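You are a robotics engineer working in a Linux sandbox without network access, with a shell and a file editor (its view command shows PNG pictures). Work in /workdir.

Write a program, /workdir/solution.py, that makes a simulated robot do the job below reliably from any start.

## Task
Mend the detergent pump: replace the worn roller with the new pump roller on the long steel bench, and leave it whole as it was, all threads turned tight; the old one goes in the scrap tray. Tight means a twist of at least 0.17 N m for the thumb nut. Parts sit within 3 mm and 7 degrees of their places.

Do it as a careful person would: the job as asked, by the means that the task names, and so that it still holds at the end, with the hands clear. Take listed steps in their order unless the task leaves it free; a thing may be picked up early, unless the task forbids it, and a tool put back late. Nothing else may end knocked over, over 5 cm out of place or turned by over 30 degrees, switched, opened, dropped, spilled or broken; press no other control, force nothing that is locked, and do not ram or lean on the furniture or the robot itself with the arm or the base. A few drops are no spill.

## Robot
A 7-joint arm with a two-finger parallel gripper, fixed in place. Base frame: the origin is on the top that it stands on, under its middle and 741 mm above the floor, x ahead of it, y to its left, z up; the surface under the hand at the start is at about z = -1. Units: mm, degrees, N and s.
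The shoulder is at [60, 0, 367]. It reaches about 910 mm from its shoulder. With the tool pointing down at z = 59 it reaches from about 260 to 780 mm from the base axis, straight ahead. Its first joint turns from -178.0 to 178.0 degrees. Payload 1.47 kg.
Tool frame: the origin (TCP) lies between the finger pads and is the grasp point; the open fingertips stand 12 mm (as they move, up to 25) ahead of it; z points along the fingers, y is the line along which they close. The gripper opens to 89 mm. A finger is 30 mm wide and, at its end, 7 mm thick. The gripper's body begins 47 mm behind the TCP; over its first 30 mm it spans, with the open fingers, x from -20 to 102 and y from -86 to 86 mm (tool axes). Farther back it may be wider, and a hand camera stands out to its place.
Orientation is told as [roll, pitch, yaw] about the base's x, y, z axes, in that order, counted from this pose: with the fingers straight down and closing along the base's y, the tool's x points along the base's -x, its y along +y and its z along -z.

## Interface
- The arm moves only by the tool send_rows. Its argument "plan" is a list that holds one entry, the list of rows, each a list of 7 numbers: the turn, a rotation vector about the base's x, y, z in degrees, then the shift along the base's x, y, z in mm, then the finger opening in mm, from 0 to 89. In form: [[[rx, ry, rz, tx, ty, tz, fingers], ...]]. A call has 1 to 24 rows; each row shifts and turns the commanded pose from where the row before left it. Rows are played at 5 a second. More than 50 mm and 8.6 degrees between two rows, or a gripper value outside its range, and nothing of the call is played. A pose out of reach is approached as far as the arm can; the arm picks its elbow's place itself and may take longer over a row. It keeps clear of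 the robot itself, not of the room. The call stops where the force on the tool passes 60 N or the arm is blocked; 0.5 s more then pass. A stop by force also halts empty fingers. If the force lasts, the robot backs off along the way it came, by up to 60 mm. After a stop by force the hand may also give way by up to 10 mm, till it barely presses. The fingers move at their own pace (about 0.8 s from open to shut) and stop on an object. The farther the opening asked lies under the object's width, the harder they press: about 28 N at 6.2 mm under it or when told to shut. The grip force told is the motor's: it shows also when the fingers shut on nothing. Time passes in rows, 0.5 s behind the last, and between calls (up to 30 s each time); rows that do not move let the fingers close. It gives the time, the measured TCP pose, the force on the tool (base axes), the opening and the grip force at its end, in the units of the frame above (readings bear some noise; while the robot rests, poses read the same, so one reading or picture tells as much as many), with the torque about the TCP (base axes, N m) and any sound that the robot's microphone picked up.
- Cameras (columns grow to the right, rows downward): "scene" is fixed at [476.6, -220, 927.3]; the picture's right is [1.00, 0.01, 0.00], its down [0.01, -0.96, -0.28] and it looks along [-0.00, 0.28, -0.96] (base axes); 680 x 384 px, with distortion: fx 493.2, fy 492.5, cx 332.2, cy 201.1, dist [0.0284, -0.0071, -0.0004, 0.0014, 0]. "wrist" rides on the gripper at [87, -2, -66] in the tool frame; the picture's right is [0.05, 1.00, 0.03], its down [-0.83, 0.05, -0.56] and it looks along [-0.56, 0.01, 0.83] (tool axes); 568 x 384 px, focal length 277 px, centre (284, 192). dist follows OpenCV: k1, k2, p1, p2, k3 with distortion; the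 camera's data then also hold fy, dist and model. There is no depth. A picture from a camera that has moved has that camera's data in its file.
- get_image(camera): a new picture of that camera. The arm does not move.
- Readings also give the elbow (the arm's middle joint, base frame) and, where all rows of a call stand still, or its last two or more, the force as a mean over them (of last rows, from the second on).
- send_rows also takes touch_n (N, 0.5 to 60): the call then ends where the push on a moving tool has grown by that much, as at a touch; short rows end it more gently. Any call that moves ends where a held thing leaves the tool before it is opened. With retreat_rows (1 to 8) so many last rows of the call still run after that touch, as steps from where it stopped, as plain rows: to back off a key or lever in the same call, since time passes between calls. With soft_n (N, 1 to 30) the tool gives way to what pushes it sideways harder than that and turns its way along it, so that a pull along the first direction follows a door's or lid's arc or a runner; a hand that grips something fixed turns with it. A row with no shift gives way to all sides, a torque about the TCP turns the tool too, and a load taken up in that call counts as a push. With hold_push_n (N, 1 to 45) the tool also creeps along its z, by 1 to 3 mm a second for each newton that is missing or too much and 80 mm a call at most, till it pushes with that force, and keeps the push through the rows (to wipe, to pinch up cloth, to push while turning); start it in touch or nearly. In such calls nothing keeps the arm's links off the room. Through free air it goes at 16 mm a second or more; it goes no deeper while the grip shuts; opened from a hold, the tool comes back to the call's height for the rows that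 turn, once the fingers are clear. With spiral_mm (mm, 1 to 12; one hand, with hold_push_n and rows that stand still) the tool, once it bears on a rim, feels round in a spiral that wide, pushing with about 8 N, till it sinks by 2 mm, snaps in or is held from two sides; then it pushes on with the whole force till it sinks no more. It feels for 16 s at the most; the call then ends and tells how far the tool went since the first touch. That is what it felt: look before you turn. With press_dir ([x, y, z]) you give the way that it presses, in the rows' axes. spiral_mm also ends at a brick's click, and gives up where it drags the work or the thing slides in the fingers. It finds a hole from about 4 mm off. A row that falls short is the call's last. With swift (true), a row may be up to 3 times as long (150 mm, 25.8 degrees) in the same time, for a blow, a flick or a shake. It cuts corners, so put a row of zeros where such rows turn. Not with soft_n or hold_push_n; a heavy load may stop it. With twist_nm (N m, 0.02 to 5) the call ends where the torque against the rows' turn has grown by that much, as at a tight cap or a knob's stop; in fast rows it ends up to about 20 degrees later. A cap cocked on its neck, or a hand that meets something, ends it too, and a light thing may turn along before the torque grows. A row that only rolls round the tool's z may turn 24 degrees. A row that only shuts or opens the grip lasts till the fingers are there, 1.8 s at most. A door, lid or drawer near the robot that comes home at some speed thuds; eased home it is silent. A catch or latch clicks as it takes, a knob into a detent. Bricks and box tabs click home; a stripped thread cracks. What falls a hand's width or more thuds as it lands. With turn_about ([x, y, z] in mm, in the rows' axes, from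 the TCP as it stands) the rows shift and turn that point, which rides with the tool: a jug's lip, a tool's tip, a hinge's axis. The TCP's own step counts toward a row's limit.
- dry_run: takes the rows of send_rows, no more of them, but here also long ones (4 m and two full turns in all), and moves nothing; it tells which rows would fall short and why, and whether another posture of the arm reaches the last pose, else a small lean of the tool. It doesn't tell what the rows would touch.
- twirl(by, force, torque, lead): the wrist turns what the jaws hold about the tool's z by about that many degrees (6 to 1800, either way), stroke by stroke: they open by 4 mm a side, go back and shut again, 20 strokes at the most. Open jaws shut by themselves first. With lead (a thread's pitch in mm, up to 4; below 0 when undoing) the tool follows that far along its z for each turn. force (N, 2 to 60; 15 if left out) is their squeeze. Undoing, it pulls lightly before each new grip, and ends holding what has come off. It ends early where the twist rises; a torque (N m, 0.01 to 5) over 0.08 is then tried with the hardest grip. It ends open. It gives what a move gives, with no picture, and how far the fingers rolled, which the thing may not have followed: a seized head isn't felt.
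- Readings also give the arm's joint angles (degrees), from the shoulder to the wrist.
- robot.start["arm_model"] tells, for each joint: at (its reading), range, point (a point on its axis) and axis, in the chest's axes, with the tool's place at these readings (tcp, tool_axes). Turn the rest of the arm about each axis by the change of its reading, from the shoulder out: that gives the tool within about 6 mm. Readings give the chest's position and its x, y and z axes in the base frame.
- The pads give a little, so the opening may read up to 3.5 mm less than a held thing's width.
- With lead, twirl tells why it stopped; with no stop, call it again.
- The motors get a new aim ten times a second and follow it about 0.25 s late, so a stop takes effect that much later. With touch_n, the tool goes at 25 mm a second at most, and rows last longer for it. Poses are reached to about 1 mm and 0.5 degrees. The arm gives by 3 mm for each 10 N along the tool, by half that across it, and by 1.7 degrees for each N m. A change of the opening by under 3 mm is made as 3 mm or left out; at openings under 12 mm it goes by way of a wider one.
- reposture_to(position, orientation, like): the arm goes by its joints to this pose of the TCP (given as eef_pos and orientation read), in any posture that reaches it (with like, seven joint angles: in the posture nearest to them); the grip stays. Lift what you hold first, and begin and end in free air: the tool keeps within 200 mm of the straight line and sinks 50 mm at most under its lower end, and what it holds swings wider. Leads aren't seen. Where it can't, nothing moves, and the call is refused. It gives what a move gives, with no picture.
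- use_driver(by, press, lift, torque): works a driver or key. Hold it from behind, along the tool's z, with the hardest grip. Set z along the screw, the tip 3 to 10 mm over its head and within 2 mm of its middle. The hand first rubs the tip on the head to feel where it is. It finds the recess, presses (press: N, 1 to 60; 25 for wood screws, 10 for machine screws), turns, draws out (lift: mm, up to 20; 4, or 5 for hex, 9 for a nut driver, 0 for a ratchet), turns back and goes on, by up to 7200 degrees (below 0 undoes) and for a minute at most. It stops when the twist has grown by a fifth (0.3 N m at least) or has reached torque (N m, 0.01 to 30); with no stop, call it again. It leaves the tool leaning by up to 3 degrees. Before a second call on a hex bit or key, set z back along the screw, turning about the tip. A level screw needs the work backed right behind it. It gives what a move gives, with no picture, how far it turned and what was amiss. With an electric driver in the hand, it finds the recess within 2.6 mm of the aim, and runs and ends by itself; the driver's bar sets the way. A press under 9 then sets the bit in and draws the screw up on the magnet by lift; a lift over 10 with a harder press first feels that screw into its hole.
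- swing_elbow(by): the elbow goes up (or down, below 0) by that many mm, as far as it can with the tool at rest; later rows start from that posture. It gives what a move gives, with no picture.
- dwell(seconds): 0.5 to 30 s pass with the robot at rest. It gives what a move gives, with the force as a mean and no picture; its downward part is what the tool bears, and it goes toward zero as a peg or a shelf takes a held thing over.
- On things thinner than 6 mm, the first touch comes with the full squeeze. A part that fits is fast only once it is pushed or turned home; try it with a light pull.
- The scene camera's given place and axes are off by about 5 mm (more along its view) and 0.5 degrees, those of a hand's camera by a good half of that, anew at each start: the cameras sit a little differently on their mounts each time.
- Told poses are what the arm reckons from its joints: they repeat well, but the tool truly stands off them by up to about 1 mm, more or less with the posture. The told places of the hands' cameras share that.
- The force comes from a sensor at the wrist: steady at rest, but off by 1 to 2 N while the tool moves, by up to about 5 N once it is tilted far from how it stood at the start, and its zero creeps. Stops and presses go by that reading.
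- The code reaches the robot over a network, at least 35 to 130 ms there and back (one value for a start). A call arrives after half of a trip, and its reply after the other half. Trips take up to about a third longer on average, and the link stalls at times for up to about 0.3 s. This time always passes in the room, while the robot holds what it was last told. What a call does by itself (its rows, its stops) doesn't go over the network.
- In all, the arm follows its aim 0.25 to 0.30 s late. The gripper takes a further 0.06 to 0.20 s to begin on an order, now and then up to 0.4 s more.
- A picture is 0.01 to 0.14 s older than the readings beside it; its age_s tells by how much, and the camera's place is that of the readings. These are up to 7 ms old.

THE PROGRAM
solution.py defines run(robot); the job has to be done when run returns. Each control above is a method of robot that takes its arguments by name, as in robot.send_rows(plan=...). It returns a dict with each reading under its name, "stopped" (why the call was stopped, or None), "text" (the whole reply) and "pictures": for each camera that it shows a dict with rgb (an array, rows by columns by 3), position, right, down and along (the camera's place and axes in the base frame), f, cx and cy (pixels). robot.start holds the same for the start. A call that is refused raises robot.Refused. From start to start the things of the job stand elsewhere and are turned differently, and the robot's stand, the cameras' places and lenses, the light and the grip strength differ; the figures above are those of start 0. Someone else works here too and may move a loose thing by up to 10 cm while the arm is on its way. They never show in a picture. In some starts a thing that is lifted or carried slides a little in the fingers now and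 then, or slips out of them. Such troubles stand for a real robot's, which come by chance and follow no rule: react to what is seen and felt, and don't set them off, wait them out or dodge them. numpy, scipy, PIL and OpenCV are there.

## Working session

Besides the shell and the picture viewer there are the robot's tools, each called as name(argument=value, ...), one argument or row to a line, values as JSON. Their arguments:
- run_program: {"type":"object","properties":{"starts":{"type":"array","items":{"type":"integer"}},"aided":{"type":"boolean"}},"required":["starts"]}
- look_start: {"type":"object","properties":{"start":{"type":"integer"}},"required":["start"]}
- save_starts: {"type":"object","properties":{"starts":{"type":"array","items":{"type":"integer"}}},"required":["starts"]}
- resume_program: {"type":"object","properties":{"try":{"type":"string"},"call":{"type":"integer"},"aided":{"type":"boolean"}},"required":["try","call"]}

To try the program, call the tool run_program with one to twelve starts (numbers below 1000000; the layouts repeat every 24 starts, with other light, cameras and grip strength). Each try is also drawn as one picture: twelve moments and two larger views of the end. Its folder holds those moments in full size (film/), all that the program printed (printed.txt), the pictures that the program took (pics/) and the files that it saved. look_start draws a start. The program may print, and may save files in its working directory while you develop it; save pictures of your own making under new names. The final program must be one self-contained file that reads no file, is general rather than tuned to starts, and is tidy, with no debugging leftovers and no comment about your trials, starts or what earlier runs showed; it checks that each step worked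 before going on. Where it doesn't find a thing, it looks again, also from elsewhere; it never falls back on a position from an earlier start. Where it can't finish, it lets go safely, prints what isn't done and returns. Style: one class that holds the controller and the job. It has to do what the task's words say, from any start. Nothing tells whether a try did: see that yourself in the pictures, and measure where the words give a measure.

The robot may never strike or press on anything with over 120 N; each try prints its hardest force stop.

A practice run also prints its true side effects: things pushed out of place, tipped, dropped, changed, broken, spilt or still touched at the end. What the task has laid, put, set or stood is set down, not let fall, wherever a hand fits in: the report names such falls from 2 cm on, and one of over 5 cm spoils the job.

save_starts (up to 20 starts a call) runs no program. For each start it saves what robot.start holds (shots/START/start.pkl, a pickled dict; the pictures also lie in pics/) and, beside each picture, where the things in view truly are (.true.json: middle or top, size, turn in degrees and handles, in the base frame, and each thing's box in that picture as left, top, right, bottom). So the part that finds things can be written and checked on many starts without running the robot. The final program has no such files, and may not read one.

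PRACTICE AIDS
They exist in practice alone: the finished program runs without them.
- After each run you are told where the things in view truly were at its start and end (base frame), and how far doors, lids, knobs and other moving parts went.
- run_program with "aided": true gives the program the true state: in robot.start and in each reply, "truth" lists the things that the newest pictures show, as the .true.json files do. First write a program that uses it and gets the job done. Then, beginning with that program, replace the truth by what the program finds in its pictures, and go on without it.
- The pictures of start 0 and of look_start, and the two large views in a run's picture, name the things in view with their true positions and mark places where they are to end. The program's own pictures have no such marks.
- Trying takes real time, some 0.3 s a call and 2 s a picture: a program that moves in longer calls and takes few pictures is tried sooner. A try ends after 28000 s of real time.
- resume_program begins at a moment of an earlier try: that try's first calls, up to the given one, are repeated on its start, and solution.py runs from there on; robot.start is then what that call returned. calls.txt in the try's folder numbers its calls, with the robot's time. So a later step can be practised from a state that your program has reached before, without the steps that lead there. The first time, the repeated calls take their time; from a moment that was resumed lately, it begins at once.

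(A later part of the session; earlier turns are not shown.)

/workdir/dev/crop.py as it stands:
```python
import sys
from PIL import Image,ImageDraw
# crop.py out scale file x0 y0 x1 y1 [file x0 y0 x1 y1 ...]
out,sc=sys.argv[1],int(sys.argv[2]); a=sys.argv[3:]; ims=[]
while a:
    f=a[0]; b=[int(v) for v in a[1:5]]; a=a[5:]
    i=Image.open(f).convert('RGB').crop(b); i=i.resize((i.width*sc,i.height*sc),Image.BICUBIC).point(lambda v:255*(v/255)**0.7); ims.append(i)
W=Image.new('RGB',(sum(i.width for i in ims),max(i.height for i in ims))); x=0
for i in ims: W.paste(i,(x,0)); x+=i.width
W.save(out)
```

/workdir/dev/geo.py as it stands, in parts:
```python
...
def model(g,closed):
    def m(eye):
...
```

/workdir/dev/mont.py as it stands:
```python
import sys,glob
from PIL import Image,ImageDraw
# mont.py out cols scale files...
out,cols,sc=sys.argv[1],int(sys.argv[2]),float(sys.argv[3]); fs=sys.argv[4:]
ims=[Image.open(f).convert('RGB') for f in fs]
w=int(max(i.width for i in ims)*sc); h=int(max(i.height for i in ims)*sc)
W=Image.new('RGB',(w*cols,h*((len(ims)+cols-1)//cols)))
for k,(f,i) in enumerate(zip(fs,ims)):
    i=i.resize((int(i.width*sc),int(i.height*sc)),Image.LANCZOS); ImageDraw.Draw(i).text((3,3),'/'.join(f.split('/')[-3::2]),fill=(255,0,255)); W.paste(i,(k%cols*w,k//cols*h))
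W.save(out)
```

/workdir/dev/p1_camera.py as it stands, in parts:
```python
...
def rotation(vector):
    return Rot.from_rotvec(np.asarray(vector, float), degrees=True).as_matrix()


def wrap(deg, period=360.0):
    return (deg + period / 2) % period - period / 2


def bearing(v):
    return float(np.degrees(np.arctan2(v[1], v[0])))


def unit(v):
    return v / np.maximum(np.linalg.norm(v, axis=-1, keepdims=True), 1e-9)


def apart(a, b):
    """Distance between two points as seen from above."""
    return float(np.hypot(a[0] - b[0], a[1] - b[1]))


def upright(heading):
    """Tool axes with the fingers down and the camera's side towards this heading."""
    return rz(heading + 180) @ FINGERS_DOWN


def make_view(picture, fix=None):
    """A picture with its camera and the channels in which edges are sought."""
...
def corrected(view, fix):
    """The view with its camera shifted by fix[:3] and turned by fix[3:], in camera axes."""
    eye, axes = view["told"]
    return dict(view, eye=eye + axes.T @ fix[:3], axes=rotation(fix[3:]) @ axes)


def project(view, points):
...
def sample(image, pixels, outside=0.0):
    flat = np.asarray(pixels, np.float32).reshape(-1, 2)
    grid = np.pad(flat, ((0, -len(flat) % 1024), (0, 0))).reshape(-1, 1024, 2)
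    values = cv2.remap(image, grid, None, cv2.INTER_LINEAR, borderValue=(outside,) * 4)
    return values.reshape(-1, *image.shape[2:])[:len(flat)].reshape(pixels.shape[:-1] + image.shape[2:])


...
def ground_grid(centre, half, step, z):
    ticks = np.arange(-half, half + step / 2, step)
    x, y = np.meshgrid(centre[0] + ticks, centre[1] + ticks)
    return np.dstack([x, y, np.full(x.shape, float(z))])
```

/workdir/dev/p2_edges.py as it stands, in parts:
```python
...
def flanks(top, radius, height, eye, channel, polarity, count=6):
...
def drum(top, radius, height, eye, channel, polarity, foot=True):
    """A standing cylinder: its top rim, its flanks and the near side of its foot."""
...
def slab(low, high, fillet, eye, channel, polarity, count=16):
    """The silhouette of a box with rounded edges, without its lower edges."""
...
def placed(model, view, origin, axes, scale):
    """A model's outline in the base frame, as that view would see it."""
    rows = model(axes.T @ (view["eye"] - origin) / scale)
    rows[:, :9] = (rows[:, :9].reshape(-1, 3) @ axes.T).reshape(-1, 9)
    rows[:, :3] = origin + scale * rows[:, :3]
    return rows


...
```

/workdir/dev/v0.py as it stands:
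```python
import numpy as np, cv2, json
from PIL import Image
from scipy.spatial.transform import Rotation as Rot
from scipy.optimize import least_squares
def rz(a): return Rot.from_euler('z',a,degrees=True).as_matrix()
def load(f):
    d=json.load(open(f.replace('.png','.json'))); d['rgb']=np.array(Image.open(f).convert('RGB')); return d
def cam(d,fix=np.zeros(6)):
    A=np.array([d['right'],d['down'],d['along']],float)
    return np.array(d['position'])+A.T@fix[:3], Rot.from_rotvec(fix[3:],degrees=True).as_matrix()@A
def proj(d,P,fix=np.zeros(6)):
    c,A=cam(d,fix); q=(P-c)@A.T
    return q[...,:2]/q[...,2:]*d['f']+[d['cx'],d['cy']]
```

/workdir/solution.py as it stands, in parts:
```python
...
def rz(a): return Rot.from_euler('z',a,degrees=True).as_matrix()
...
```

View /workdir/dev/a.png

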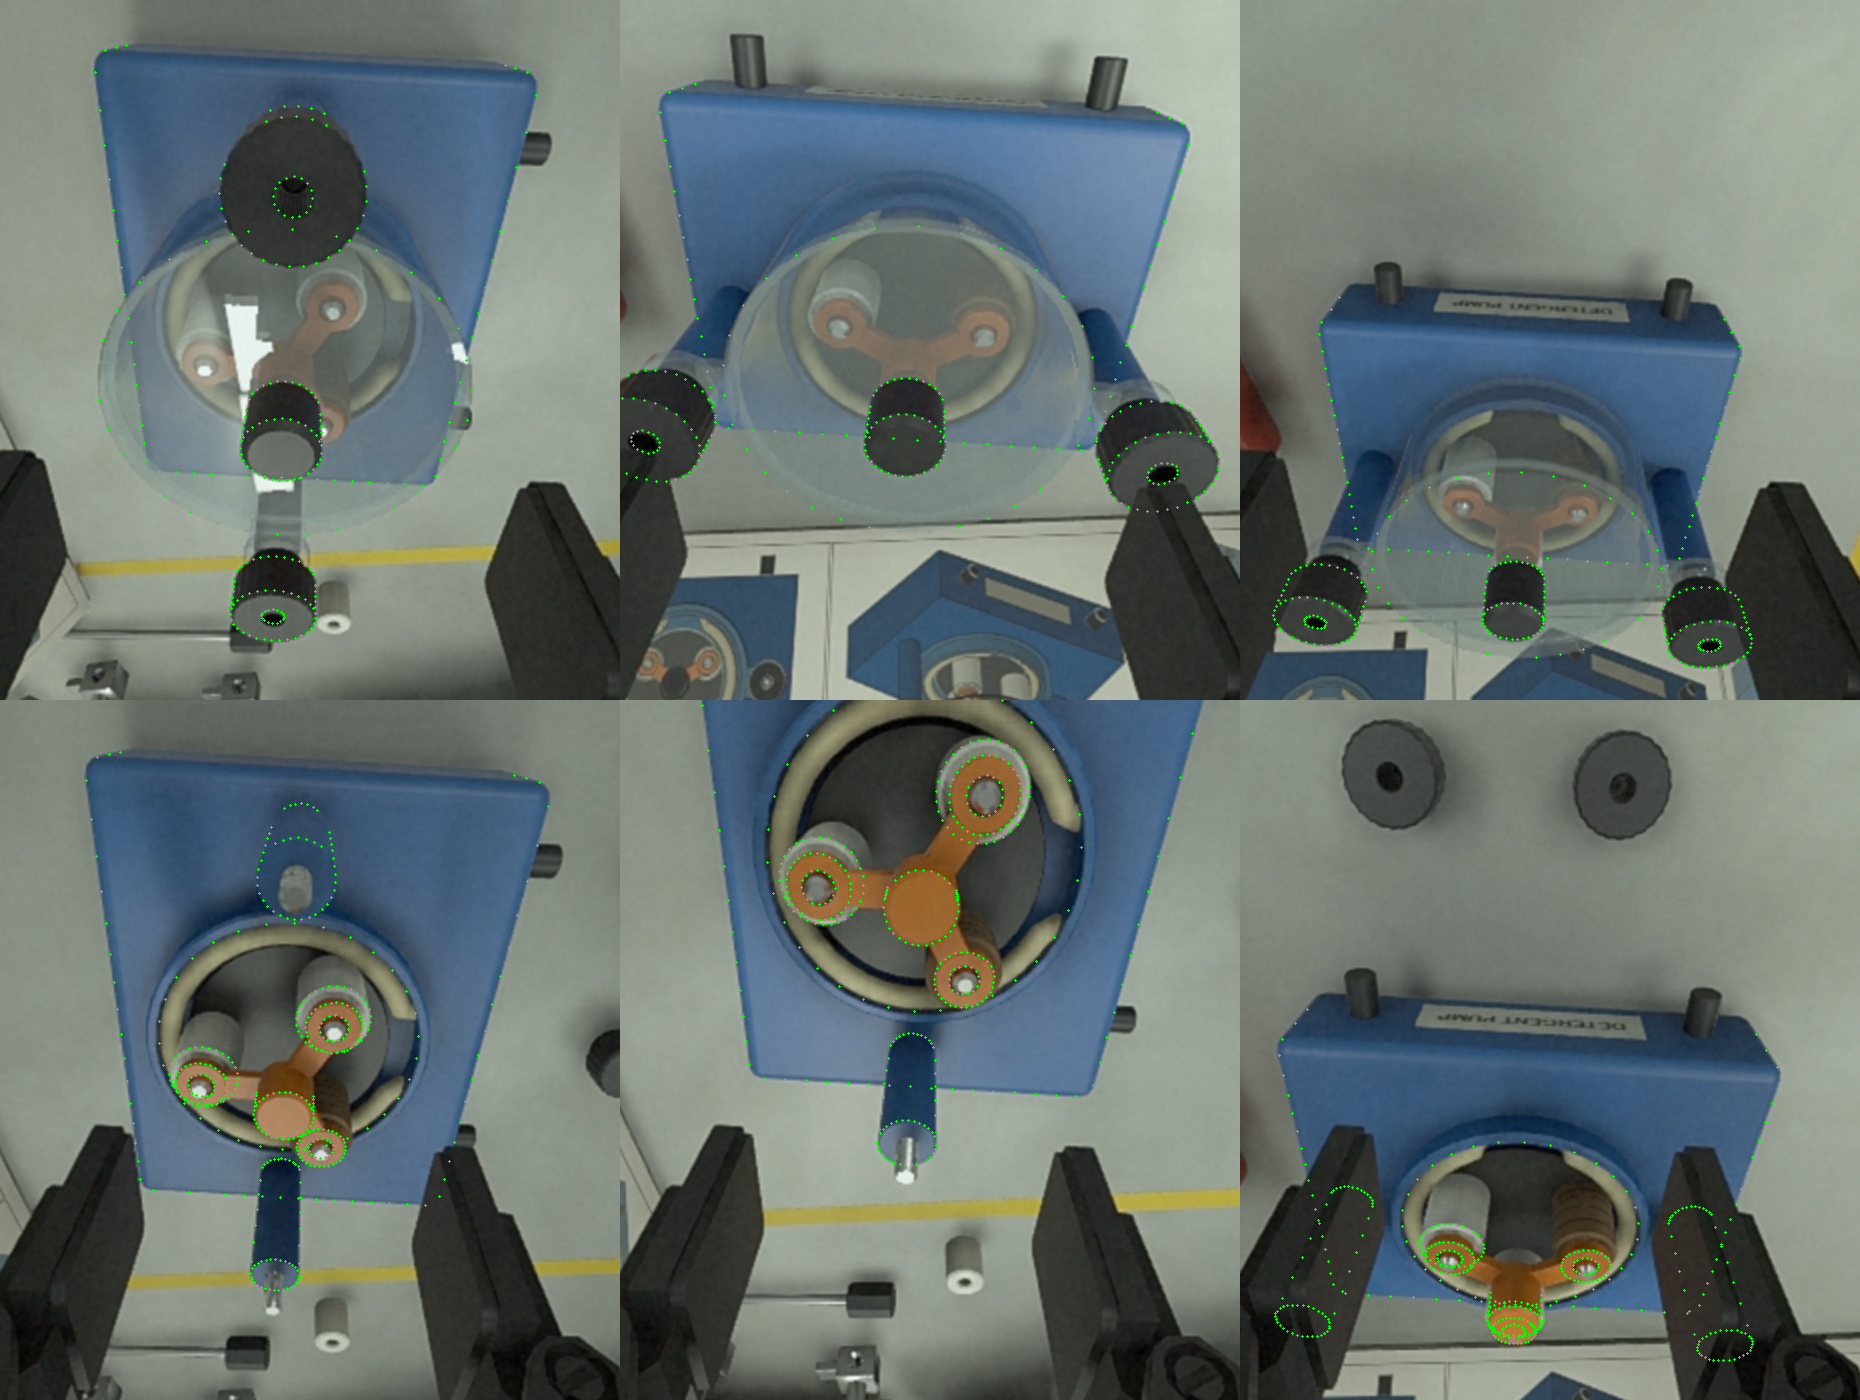

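```bash
cd /workdir
cat > dev/p0_head.py <<'E'
"""Replaces the worn roller of the detergent pump.

The pump is opened (thumb nuts, cover, retainer), the worn roller goes to the scrap tray, the
new one onto its pin, and the pump is closed and tightened. Parts are found by fitting their
outlines to the hand camera's pictures. Units: mm, degrees, N, N m.
"""
import cv2
import numpy as np
from scipy import ndimage
from scipy.spatial.transform import Rotation as Rot

UP = np.array([0.0, 0.0, 1.0])
FINGERS_DOWN = np.diag([-1.0, 1.0, -1.0])
LIGHT, BLUE = 0, 1

# The pump at its nominal size, from the bench under its rotor; x runs through the studs.
BASE_LOW, BASE_HIGH = (-74.6, -63.0, -10.0), (74.6, 55.4, 43.0)
WELL_RADIUS, WELL_TOP = 39.6, 52.3
STUD_X, STUD_TOP = 59.6, 100.5
POST_RADIUS, POST_TOP = 7.6, 88.8
PIN_CIRCLE, PIN_ANGLES, PIN_TOP = 23.1, (90.0, 210.0, 330.0), 75.0
COVER_RADIUS, COVER_HEIGHT, KNOB_RADIUS, KNOB_HEIGHT = 47.5, 67.2, 9.55, 15.6
NUT_RADIUS, NUT_HEAD, NUT_HEIGHT, NUT_BORE = 12.3, 11.6, 19.4, 3.3
HUB_RADIUS, HUB_HEIGHT, RETAINER_HEIGHT, EYE_RADIUS, EYE_BORE = 7.65, 11.7, 16.2, 7.2, 3.7
ROLLER_RADIUS, ROLLER_HEIGHT, ROLLER_BORE = 9.7, 23.2, 3.7
NUT_TOP, KNOB_TOP, HUB_TOP, ROLLER_TOP = 113.4, 109.7, 85.4, 69.2
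TRAY_HALF, TRAY_HEIGHT, TRAY_FLOOR = (40.0, 45.0), 28.0, 4.0

E
cat > dev/p4_find.py <<'E'

# ---------------------------------------------------------------- finding things by colour

def colour_maps(view):
    """How blue, red, orange and black each pixel is (0 to 1), with the colour cast taken out."""
    log = np.log(view["rgb"] + 5.0)
    light = log.mean(2)
    plain = (light > np.percentile(light, 35)) & (np.ptp(log, axis=2) < 0.45)
    log -= np.median(log[plain] if plain.sum() > 500 else log.reshape(-1, 3), axis=0)
    r, g, b = np.moveaxis(log, 2, 0)

    def ramp(value, low, high):
        return np.clip((value - low) / (high - low), 0, 1)

    return {
        "blue": ramp(b - r, 0.35, 0.65),
        "red": ramp(r - g, 0.55, 0.8) * ramp((g - b) - 0.45 * (r - g), 0.15, 0.0),
        "orange": ramp(r - b, 0.45, 0.8) * ramp(r - g, 0.3, 0.45) * ramp((g - b) - 0.3 * (r - g), -0.1, 0.05),
        "black": ramp(log.max(2), -0.4, -0.8) * ramp(np.ptp(log, axis=2), 0.6, 0.35),
    }


def pump_candidates(view):
    """Rough places of the pump in a picture from afar: (score, origin, yaw), the best first."""
    colours, step = colour_maps(view), 5.0

    def layer(name, z):
        return sample(colours[name], project(view, ground_grid((0, 0), 850, step, z)))

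    grid = ground_grid((0, 0), 850, step, BENCH_GUESS)
    top = layer("blue", BENCH_GUESS + BASE_HIGH[2])
    around = np.minimum(top, layer("blue", BENCH_GUESS))
    black = cv2.dilate(cv2.blur(layer("black", BENCH_GUESS + NUT_TOP - 6), (3, 3)), np.ones((2, 2)))
    tray = cv2.dilate(cv2.blur(layer("red", BENCH_GUESS + 15), (13, 13)), np.ones((41, 41)))
    cells = ground_grid((0, 0), 170, step, 0)
    yaws, scores = np.arange(0, 360, 7.5), []
    for yaw in yaws:
        x, y, _ = np.moveaxis(cells @ rz(yaw), 2, 0)
        beyond = np.maximum(np.abs(x) - BASE_HIGH[0], np.maximum(y - BASE_HIGH[1], BASE_LOW[1] - y))
        knobs = np.hypot(np.minimum(np.abs(x), np.abs(np.abs(x) - STUD_X)), y) < 6
        terms = ((top, (beyond < -2) & (np.hypot(x, y) > 46), 1.0), (top, np.hypot(x, y) < 30, -0.3),
                 (around, (beyond > 4) & (beyond < 22), -1.0), (black, knobs, 0.5),
                 (tray, np.hypot(x - 155, y) < 12, 0.25))
        scores.append(sum(cv2.filter2D(image, -1, (gain * mask / mask.sum()).astype(np.float32))
                          for image, mask, gain in terms))
    best, turn = np.max(scores, 0), np.argmax(scores, 0)
    best[np.hypot(grid[..., 0], grid[..., 1]) > 800] = 0
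    peaks = np.argwhere((best == ndimage.maximum_filter(best, 25)) & (best > 0.6))
    return sorted(((best[i, j], grid[i, j], yaws[turn[i, j]]) for i, j in peaks), key=lambda c: -c[0])

E
cat > dev/t_scene.py <<'E'
import pickle,json,time,glob
BENCH_GUESS=-5.
for f in ('p0_head','p1_camera','p2_edges','p4_find'): exec(open(f'/workdir/dev/{f}.py').read())
for i in range(40):
    s=pickle.load(open(f'/workdir/shots/{i}/start.pkl','rb')); t=json.load(open(f'/workdir/shots/{i}/pics/000_scene.true.json'))['things']
    c=[x for x in t if x['name']=='pump cover'][0]; t0=time.time()
    C=pump_candidates(make_view(s['pictures']['scene']))
    print(i,[(round(float(q),2),int(apart(p,c['centre'])),int(wrap(y-c['yaw']))) for q,p,y in C[:2]],end=' | ' if i%2==0 else '\n')
print(time.time()-t0)
E
python3 dev/t_scene.py
```

```text
0 [(1.42, 11, 0), (0.78, 247, -90)] | 1 [(1.37, 7, 2), (0.66, 227, -125)]
2 [(1.44, 11, -2), (0.9, 228, -129)] | 3 [(1.43, 5, -1), (0.94, 208, -61)]
4 [(1.36, 14, 2), (0.88, 210, -65)] | 5 [(1.42, 9, -2), (0.63, 107, 5)]
6 [(1.42, 13, 0), (0.78, 236, -89)] | 7 [(1.49, 25, -2), (0.97, 208, -70)]
8 [(1.33, 1, 1), (0.79, 239, -74)] | 9 [(1.38, 7, -3), (0.67, 115, -18)]
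10 [(1.41, 4, 2), (0.72, 249, -95)] | 11 [(1.31, 6, 4), (0.8, 248, -85)]
12 [(1.45, 10, 1), (0.7, 216, -119)] | 13 [(1.43, 2, 0), (0.74, 241, -119)]
14 [(0.99, 9, 3), (0.69, 242, -71)] | 15 [(1.38, 2, 1), (0.84, 226, -59)]
16 [(1.28, 5, 3), (0.83, 212, -79)] | 17 [(1.39, 3, -3), (0.69, 248, -116)]
18 [(1.33, 6, -2), (0.75, 110, -17)] | 19 [(1.43, 7, 0), (0.73, 112, 15)]
20 [(1.35, 7, 0), (0.84, 110, -30)] | 21 [(1.37, 15, -1), (0.87, 183, -68)]
22 [(1.09, 12, 0), (0.65, 247, -83)] | 23 [(1.46, 2, 4), (1.0, 214, -86)]
24 [(1.3, 12, 0), (0.89, 236, -60)] | 25 [(1.43, 4, 2), (0.8, 110, 17)]
26 [(1.4, 3, -2), (0.67, 234, -122)] | 27 [(1.4, 11, -1), (0.74, 172, -38)]
28 [(1.43, 14, 2), (0.72, 215, -65)] | 29 [(1.43, 6, -2), (0.65, 118, -39)]
30 [(1.3, 23, 0), (0.96, 245, -67)] | 31 [(1.36, 10, -2), (0.81, 102, 5)]
32 [(1.42, 10, 1), (0.99, 239, -66)] | 33 [(1.39, 2, 4), (0.7, 154, -18)]
34 [(1.25, 9, 2), (0.6, 237, -57)] | 35 [(1.32, 41, -3), (0.75, 239, -78)]
36 [(1.46, 2, 1), (0.74, 222, -111)] | 37 [(1.42, 7, 0), (0.75, 231, -119)]
38 [(1.24, 14, 3), (0.73, 243, -64)] | 39 [(1.37, 13, 1), (0.67, 240, -74)]
1.9680519104003906
```

```bash
cd /workdir && python3 dev/mont.py dev/a.png 2 1.0 shots/28/pics/000_scene.png shots/33/pics/000_scene.png $(ls runs/007_start8/film/*.png | sed -n '5p') $(ls runs/007_start7/film/*.png | sed -n '5p'); ls runs/007_start8/film
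```

```text
00_0s.png
01_6s.png
02_11s.png
03_18s.png
04_23s.png
05_29s.png
06_36s.png
07_43s.png
08_49s.png
09_55s.png
10_85s.png
11_87s.png
```

View /workdir/dev/a.png

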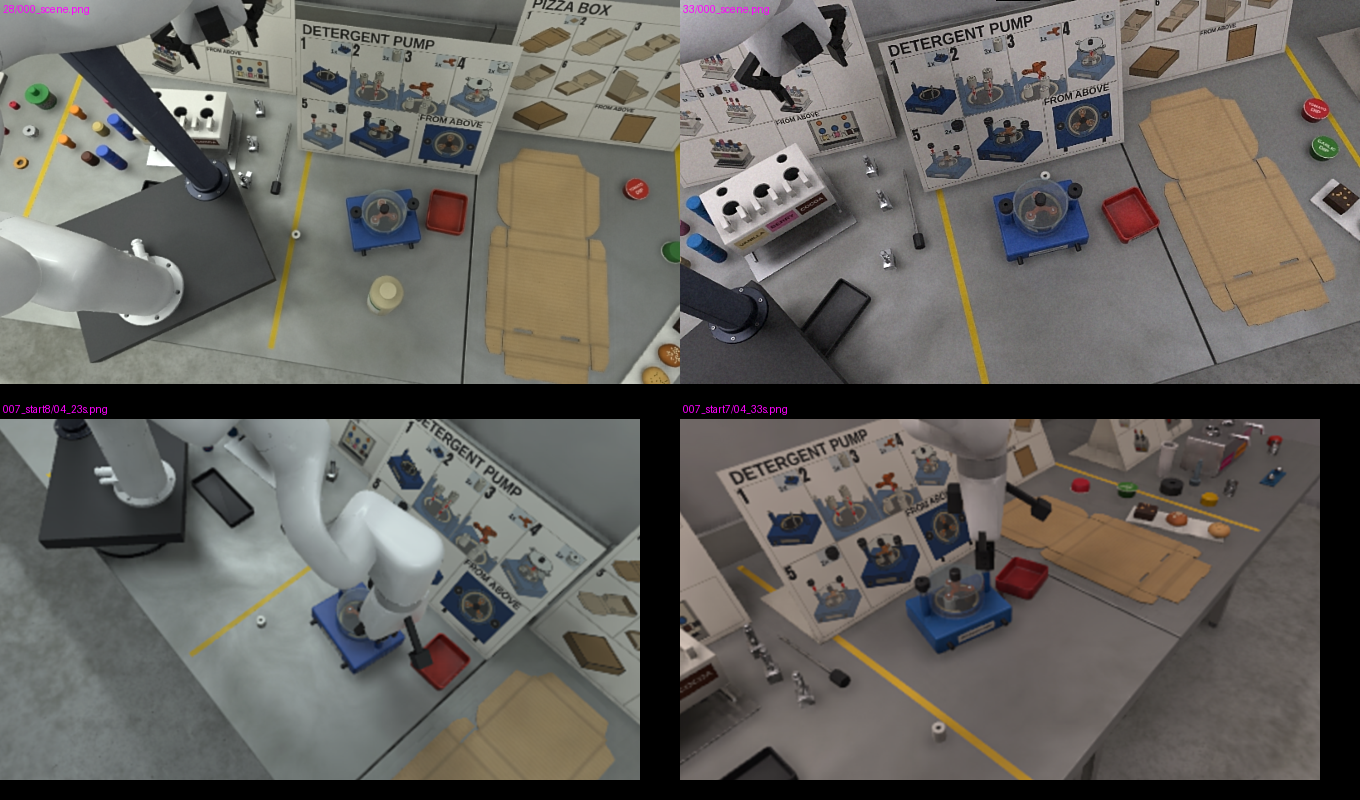

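```bash
cd /workdir && cat >> dev/p0_head.py <<'E'
BENCH_GUESS = -5.0
HIGH = 335.0
REACH = (300.0, 700.0)
WRIST_RANGE = 150.0

E
cat > dev/p3_models.py <<'E'

# ---------------------------------------------------------------- the things' outlines
# A loose part has its origin in the middle of its top face.

def moved(model, origin):
    def outline(eye):
        rows = model(eye - origin)
        rows[:, :3] += origin
        return rows
    return outline


def base_outline(eye):
    rows = slab(BASE_LOW, BASE_HIGH, 4.2, eye, BLUE, 1)
    rows[rows[:, 2] < 8, 11] = 0
    return np.vstack([rows, rim(WELL_TOP * UP, WELL_RADIUS, BLUE, -1)])


def posts_outline(eye):
    return np.vstack([flanks(np.array([x, 0, POST_TOP - 8]), POST_RADIUS, 36, eye, LIGHT, -1)
                      for x in (-STUD_X, STUD_X)])


def nut_outline(eye):
    return np.vstack([drum(0 * UP, NUT_RADIUS, NUT_HEAD, eye, LIGHT, -1), rim(0 * UP, NUT_BORE, LIGHT, -1, 16)])


def knob_outline(eye):
    return drum(0 * UP, KNOB_RADIUS, KNOB_HEIGHT, eye, LIGHT, -1)


def fingertip(opening):
    """How far the fingertips stand ahead of the TCP."""
    return float(np.interp(opening, (0, 18, 30, 45, 65, 89), (24.3, 24.9, 24.6, 23.2, 19.5, 12.0)))


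def finger_mask(view, position, axes, opening):
    mask = np.zeros(view["rgb"].shape[:2], np.uint8)
    tip, inner = fingertip(opening), opening / 2
    blocks = (((15.5, inner, inner + 8, tip + 1), (15.5, inner, inner + 15, tip - 45)),
              ((16, inner + 8, inner + 26, tip - 38), (20, 14, inner + 45, -70)))
    for side in (-1, 1):
        for block in blocks:
            corners = np.array([(sx * x, side * y, z) for x, *ys, z in block for y in ys for sx in (-1, 1)])
            pixels = np.round(project(view, position + corners @ axes.T)).astype(np.int32)
            cv2.fillConvexPoly(mask, cv2.convexHull(pixels), 255)
    return mask

E
cat > dev/p6_arm.py <<'E'

class PumpRepair:
    """The arm's controller and the job."""

    def __init__(self, robot):
        self.robot = robot
        self.reading = robot.start
        self.aim, self.aim_axes = self.position, self.axes
        self.jaws = float(robot.start["opening"])
        self.fix = np.zeros(6)
        self.origin, self.yaw, self.scale = None, 0.0, 1.0

    # ------------------------------------------------------------ readings and motion

    @property
    def position(self):
        return np.array(self.reading["eef_pos"], float)

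    @property
    def axes(self):
        return Rot.from_euler("xyz", self.reading["orientation"], degrees=True).as_matrix() @ FINGERS_DOWN

    @property
    def heading(self):
        return bearing(self.aim_axes[:, 1]) + 90

    def wrist_angle(self, place, heading):
        """What the last joint would read with the tool there."""
        swing = wrap(bearing(place) - bearing(self.position))
        return wrap(self.reading["joint angles"][6] + swing - (heading - self.heading))

    def play(self, rows, **options):
        """Plays rows of (turn, shift, opening) and tells why they were stopped, if they were."""
        rows = np.array(rows, float)
        for first in range(0, len(rows), 24):
            part = rows[first:first + 24]
            self.reading = self.robot.send_rows(plan=[part.tolist()], **options)
            self.jaws = float(part[-1, 6])
            travel = part[:, 3:6].sum(0)
            if self.reading["stopped"] or "hold_push_n" in options:
                if "touch_n" in options and not part[:, :3].any():
                    self.aim = self.aim + unit(travel) * (unit(travel) @ (self.position - self.aim))
                else:
                    self.aim, self.aim_axes = self.position, self.axes
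                return self.reading["stopped"]
            self.aim = self.aim + travel
            for turn in part[:, :3]:
                self.aim_axes = rotation(turn) @ self.aim_axes
        return None

    def rest(self, count=1, opening=None):
        return [[0, 0, 0, 0, 0, 0, self.jaws if opening is None else opening]] * count

    def line(self, shift, step):
        count = max(1, int(np.ceil(np.linalg.norm(shift) / step)))
        return [[0, 0, 0, *(np.asarray(shift) / count), self.jaws]] * count

    def roll(self, angle, rise=0.0, step=23.5, opening=None):
        """Rows that roll the tool about its own axis, anticlockwise from above."""
        count = max(1, int(np.ceil(abs(angle) / step)))
        back = -self.aim_axes[:, 2]
        return [[*(back * angle / count), *(back * rise / count), self.jaws if opening is None else opening]] * count

    def go(self, place=None, heading=None, opening=None, lean=0.0, step=40.0):
        """Moves through free air in a straight line; lean tips the tool about its closing axis."""
        place = self.aim if place is None else np.array(place, float)
        heading = self.heading if heading is None else heading
        self.jaws = self.jaws if opening is None else opening
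        swing = wrap(bearing(place) - bearing(self.position))
        turn = self.reading["joint angles"][6] + swing - self.wrist_angle(place, heading)
        count = max(1, int(np.ceil(np.linalg.norm(place - self.aim) / step)))
        rows, axes = [], self.aim_axes
        if abs(turn) > 7.5 * count + 8 and axes[2, 2] < -0.9995:
            rolled = turn - np.sign(turn) * 7.5 * count
            rows, turn = self.roll(rolled), turn - rolled
            axes = rotation(-axes[:, 2] * rolled) @ axes
        goal = upright(heading) @ rotation([0, lean, 0])
        tip = Rot.from_matrix((rz(turn) @ axes).T @ goal).as_rotvec(degrees=True)
        count = max(count, int(np.ceil(np.hypot(turn, np.linalg.norm(tip)) / 8.0)))
        stages = [rz(turn * t) @ axes @ rotation(tip * t) for t in np.linspace(0, 1, count + 1)]
        rows += [[*Rot.from_matrix(b @ a.T).as_rotvec(degrees=True), *((place - self.aim) / count), self.jaws]
                 for a, b in zip(stages, stages[1:])]
        stopped = self.play(rows)
        if np.linalg.norm(self.position - place) > 6:
            self.aim, self.aim_axes = self.position, self.axes
            raise RuntimeError(f"the arm did not get to {np.round(place)}: {stopped}")

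    def rise(self, height, step=40.0):
        if self.aim[2] < height:
            self.go([*self.aim[:2], height], step=step)

    def fly(self, place, heading):
        """Goes round the base above everything on the bench, within easy reach."""
        self.rise(HIGH)
        start, turn = bearing(self.aim), wrap(bearing(place) - bearing(self.aim))
        radii = np.hypot(*self.aim[:2]), np.clip(np.hypot(*place[:2]), *REACH)
        legs = int(abs(turn) // 35) + 1
        for leg in range(1, legs + 1):
            point = rz(start + turn * leg / legs) @ [np.interp(leg, (0, legs), radii), 0, HIGH]
            self.go(point, heading if leg == legs else self.heading + turn / legs, step=48.0)

    def look(self):
        self.play(self.rest())
        view = make_view(self.robot.get_image(camera="wrist")["pictures"]["wrist"], self.fix)
        view["hidden"] = finger_mask(view, self.position, self.axes, self.reading["opening"])
        return view

    def overview(self):
        return make_view(self.robot.get_image(camera="scene")["pictures"]["scene"])

E
cat > dev/p7_pump.py <<'E'
    # ------------------------------------------------------------ the pump and the bench

    def on_pump(self, x, y, z):
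        return self.origin + self.scale * rz(self.yaw) @ np.array([x, y, z], float)

    def fit_closed_pump(self, views, spans, calibrate):
        """Fits the pump's place and size, and if asked the hand camera's mounting error."""
        def scene(x):
            models = [base_outline, moved(knob_outline, KNOB_TOP * UP),
                      moved(nut_outline, np.array([STUD_X, 0, NUT_TOP + x[5]])),
                      moved(nut_outline, np.array([-STUD_X, 0, NUT_TOP + x[6]]))]
            return [(view, placed(model, view, x[:3], rz(x[3]), x[4]))
                    for view in (corrected(v, x[7:]) for v in views) for model in models]

        guess = np.array([*self.origin, self.yaw, self.scale, 0.4, 0.4, *self.fix])
        prior = np.array([*self.origin[:2], BENCH_GUESS, self.yaw, 1.0, 0.4, 0.4, *np.zeros(6)])
        spread = [10, 10, 5, 5, 0.03, 0.6, 0.6, *(np.array([2, 2, 3, 0.3, 0.3, 0.3]) * (1 if calibrate else 1e-3))]
        x, shares = fit(scene, guess, spread, spans, prior)
        self.origin, self.yaw, self.scale, self.fix = x[:3], x[3], x[4], x[7:]
        return float(np.mean(shares))

    def spot_pump(self, place, yaw):
        """Looks at a place from above; true if the pump is there."""
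        self.fly(place, yaw)
        view = self.look()
        trials = []
        for _, origin, turn in pump_candidates(view, self.aim, 330)[:2]:
            for flip in (0, 180):
                self.origin, self.yaw, self.scale = origin, turn + flip, 1.0
                share = self.fit_closed_pump([view], (10, 8, 5, 3, 2), calibrate=False)
                trials.append((share, self.origin, self.yaw, self.scale))
        if not trials:
            return False
        log('spot', [round(t[0], 2) for t in trials])
        share, self.origin, self.yaw, self.scale = max(trials, key=lambda trial: trial[0])
        return share > 0.5

    def find_pump(self):
        self.go(opening=89.0)
        view = make_view(self.robot.start["pictures"]["scene"])
        for azimuth in (0, 40, 80, -40, -80):
            if any(self.spot_pump(origin, yaw) for _, origin, yaw in pump_candidates(view, (0, 0), 800)[:2]):
                return
            if self.spot_pump(rz(azimuth) @ [600, 0, 0], azimuth):
                return
            view = self.overview()
        raise RuntimeError("the pump was not found")

    def survey(self):
        """Looks at the pump and its surroundings from all sides."""
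        far = []
        for x, y, heading in ((-110, -170, -95), (70, -190, -65), (130, -60, 0), (70, 70, 65),
                              (0, -110, 90), (-130, 50, 125)):
            self.fly(self.on_pump(x, y, 0), self.yaw + heading)
            far.append(self.look())
        share = self.fit_closed_pump(far, (6, 4, 2), calibrate=True)
        log('far', share, self.origin, self.yaw, self.scale, self.fix)
        self.fly(self.origin, self.heading)
        near = []
        for heading in (125, 55, -25, -100):
            self.go(self.on_pump(0, 0, NUT_TOP + 40), self.yaw + heading)
            near.append(self.look())
        share = self.fit_closed_pump(near + far[::2], (6, 4, 2, 2), calibrate=True)
        log('near', share, self.origin, self.yaw, self.scale, self.fix)
        self.go(self.on_pump(0, 0, KNOB_TOP) + 33 * UP, self.yaw, opening=0)
        self.play(self.rest())
        self.play(self.line(-18 * UP, 1.5), touch_n=2.5)
        log('touch', self.position - fingertip(0) * UP - self.on_pump(0, 0, KNOB_TOP), self.reading['time'])
        self.rise(200)

E
sed -i 's/^def pump_candidates(view):/def pump_candidates(view, centre, half):/; s/ground_grid((0, 0), 850, /ground_grid(centre, half, /' dev/p4_find.py
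cat > dev/log.py <<'E'


def log(*a):
    f = lambda v: np.round(v, 2).tolist() if isinstance(v, (np.ndarray, float)) else v
    with open('log.txt', 'a') as o:
        print(*[f(v) for v in a], file=o)
E
cat dev/p?_*.py dev/log.py > solution.py; cat >> solution.py <<'E'
def run(robot):
    j=PumpRepair(robot); j.find_pump(); j.survey()
E
```

```text
(no output)
```

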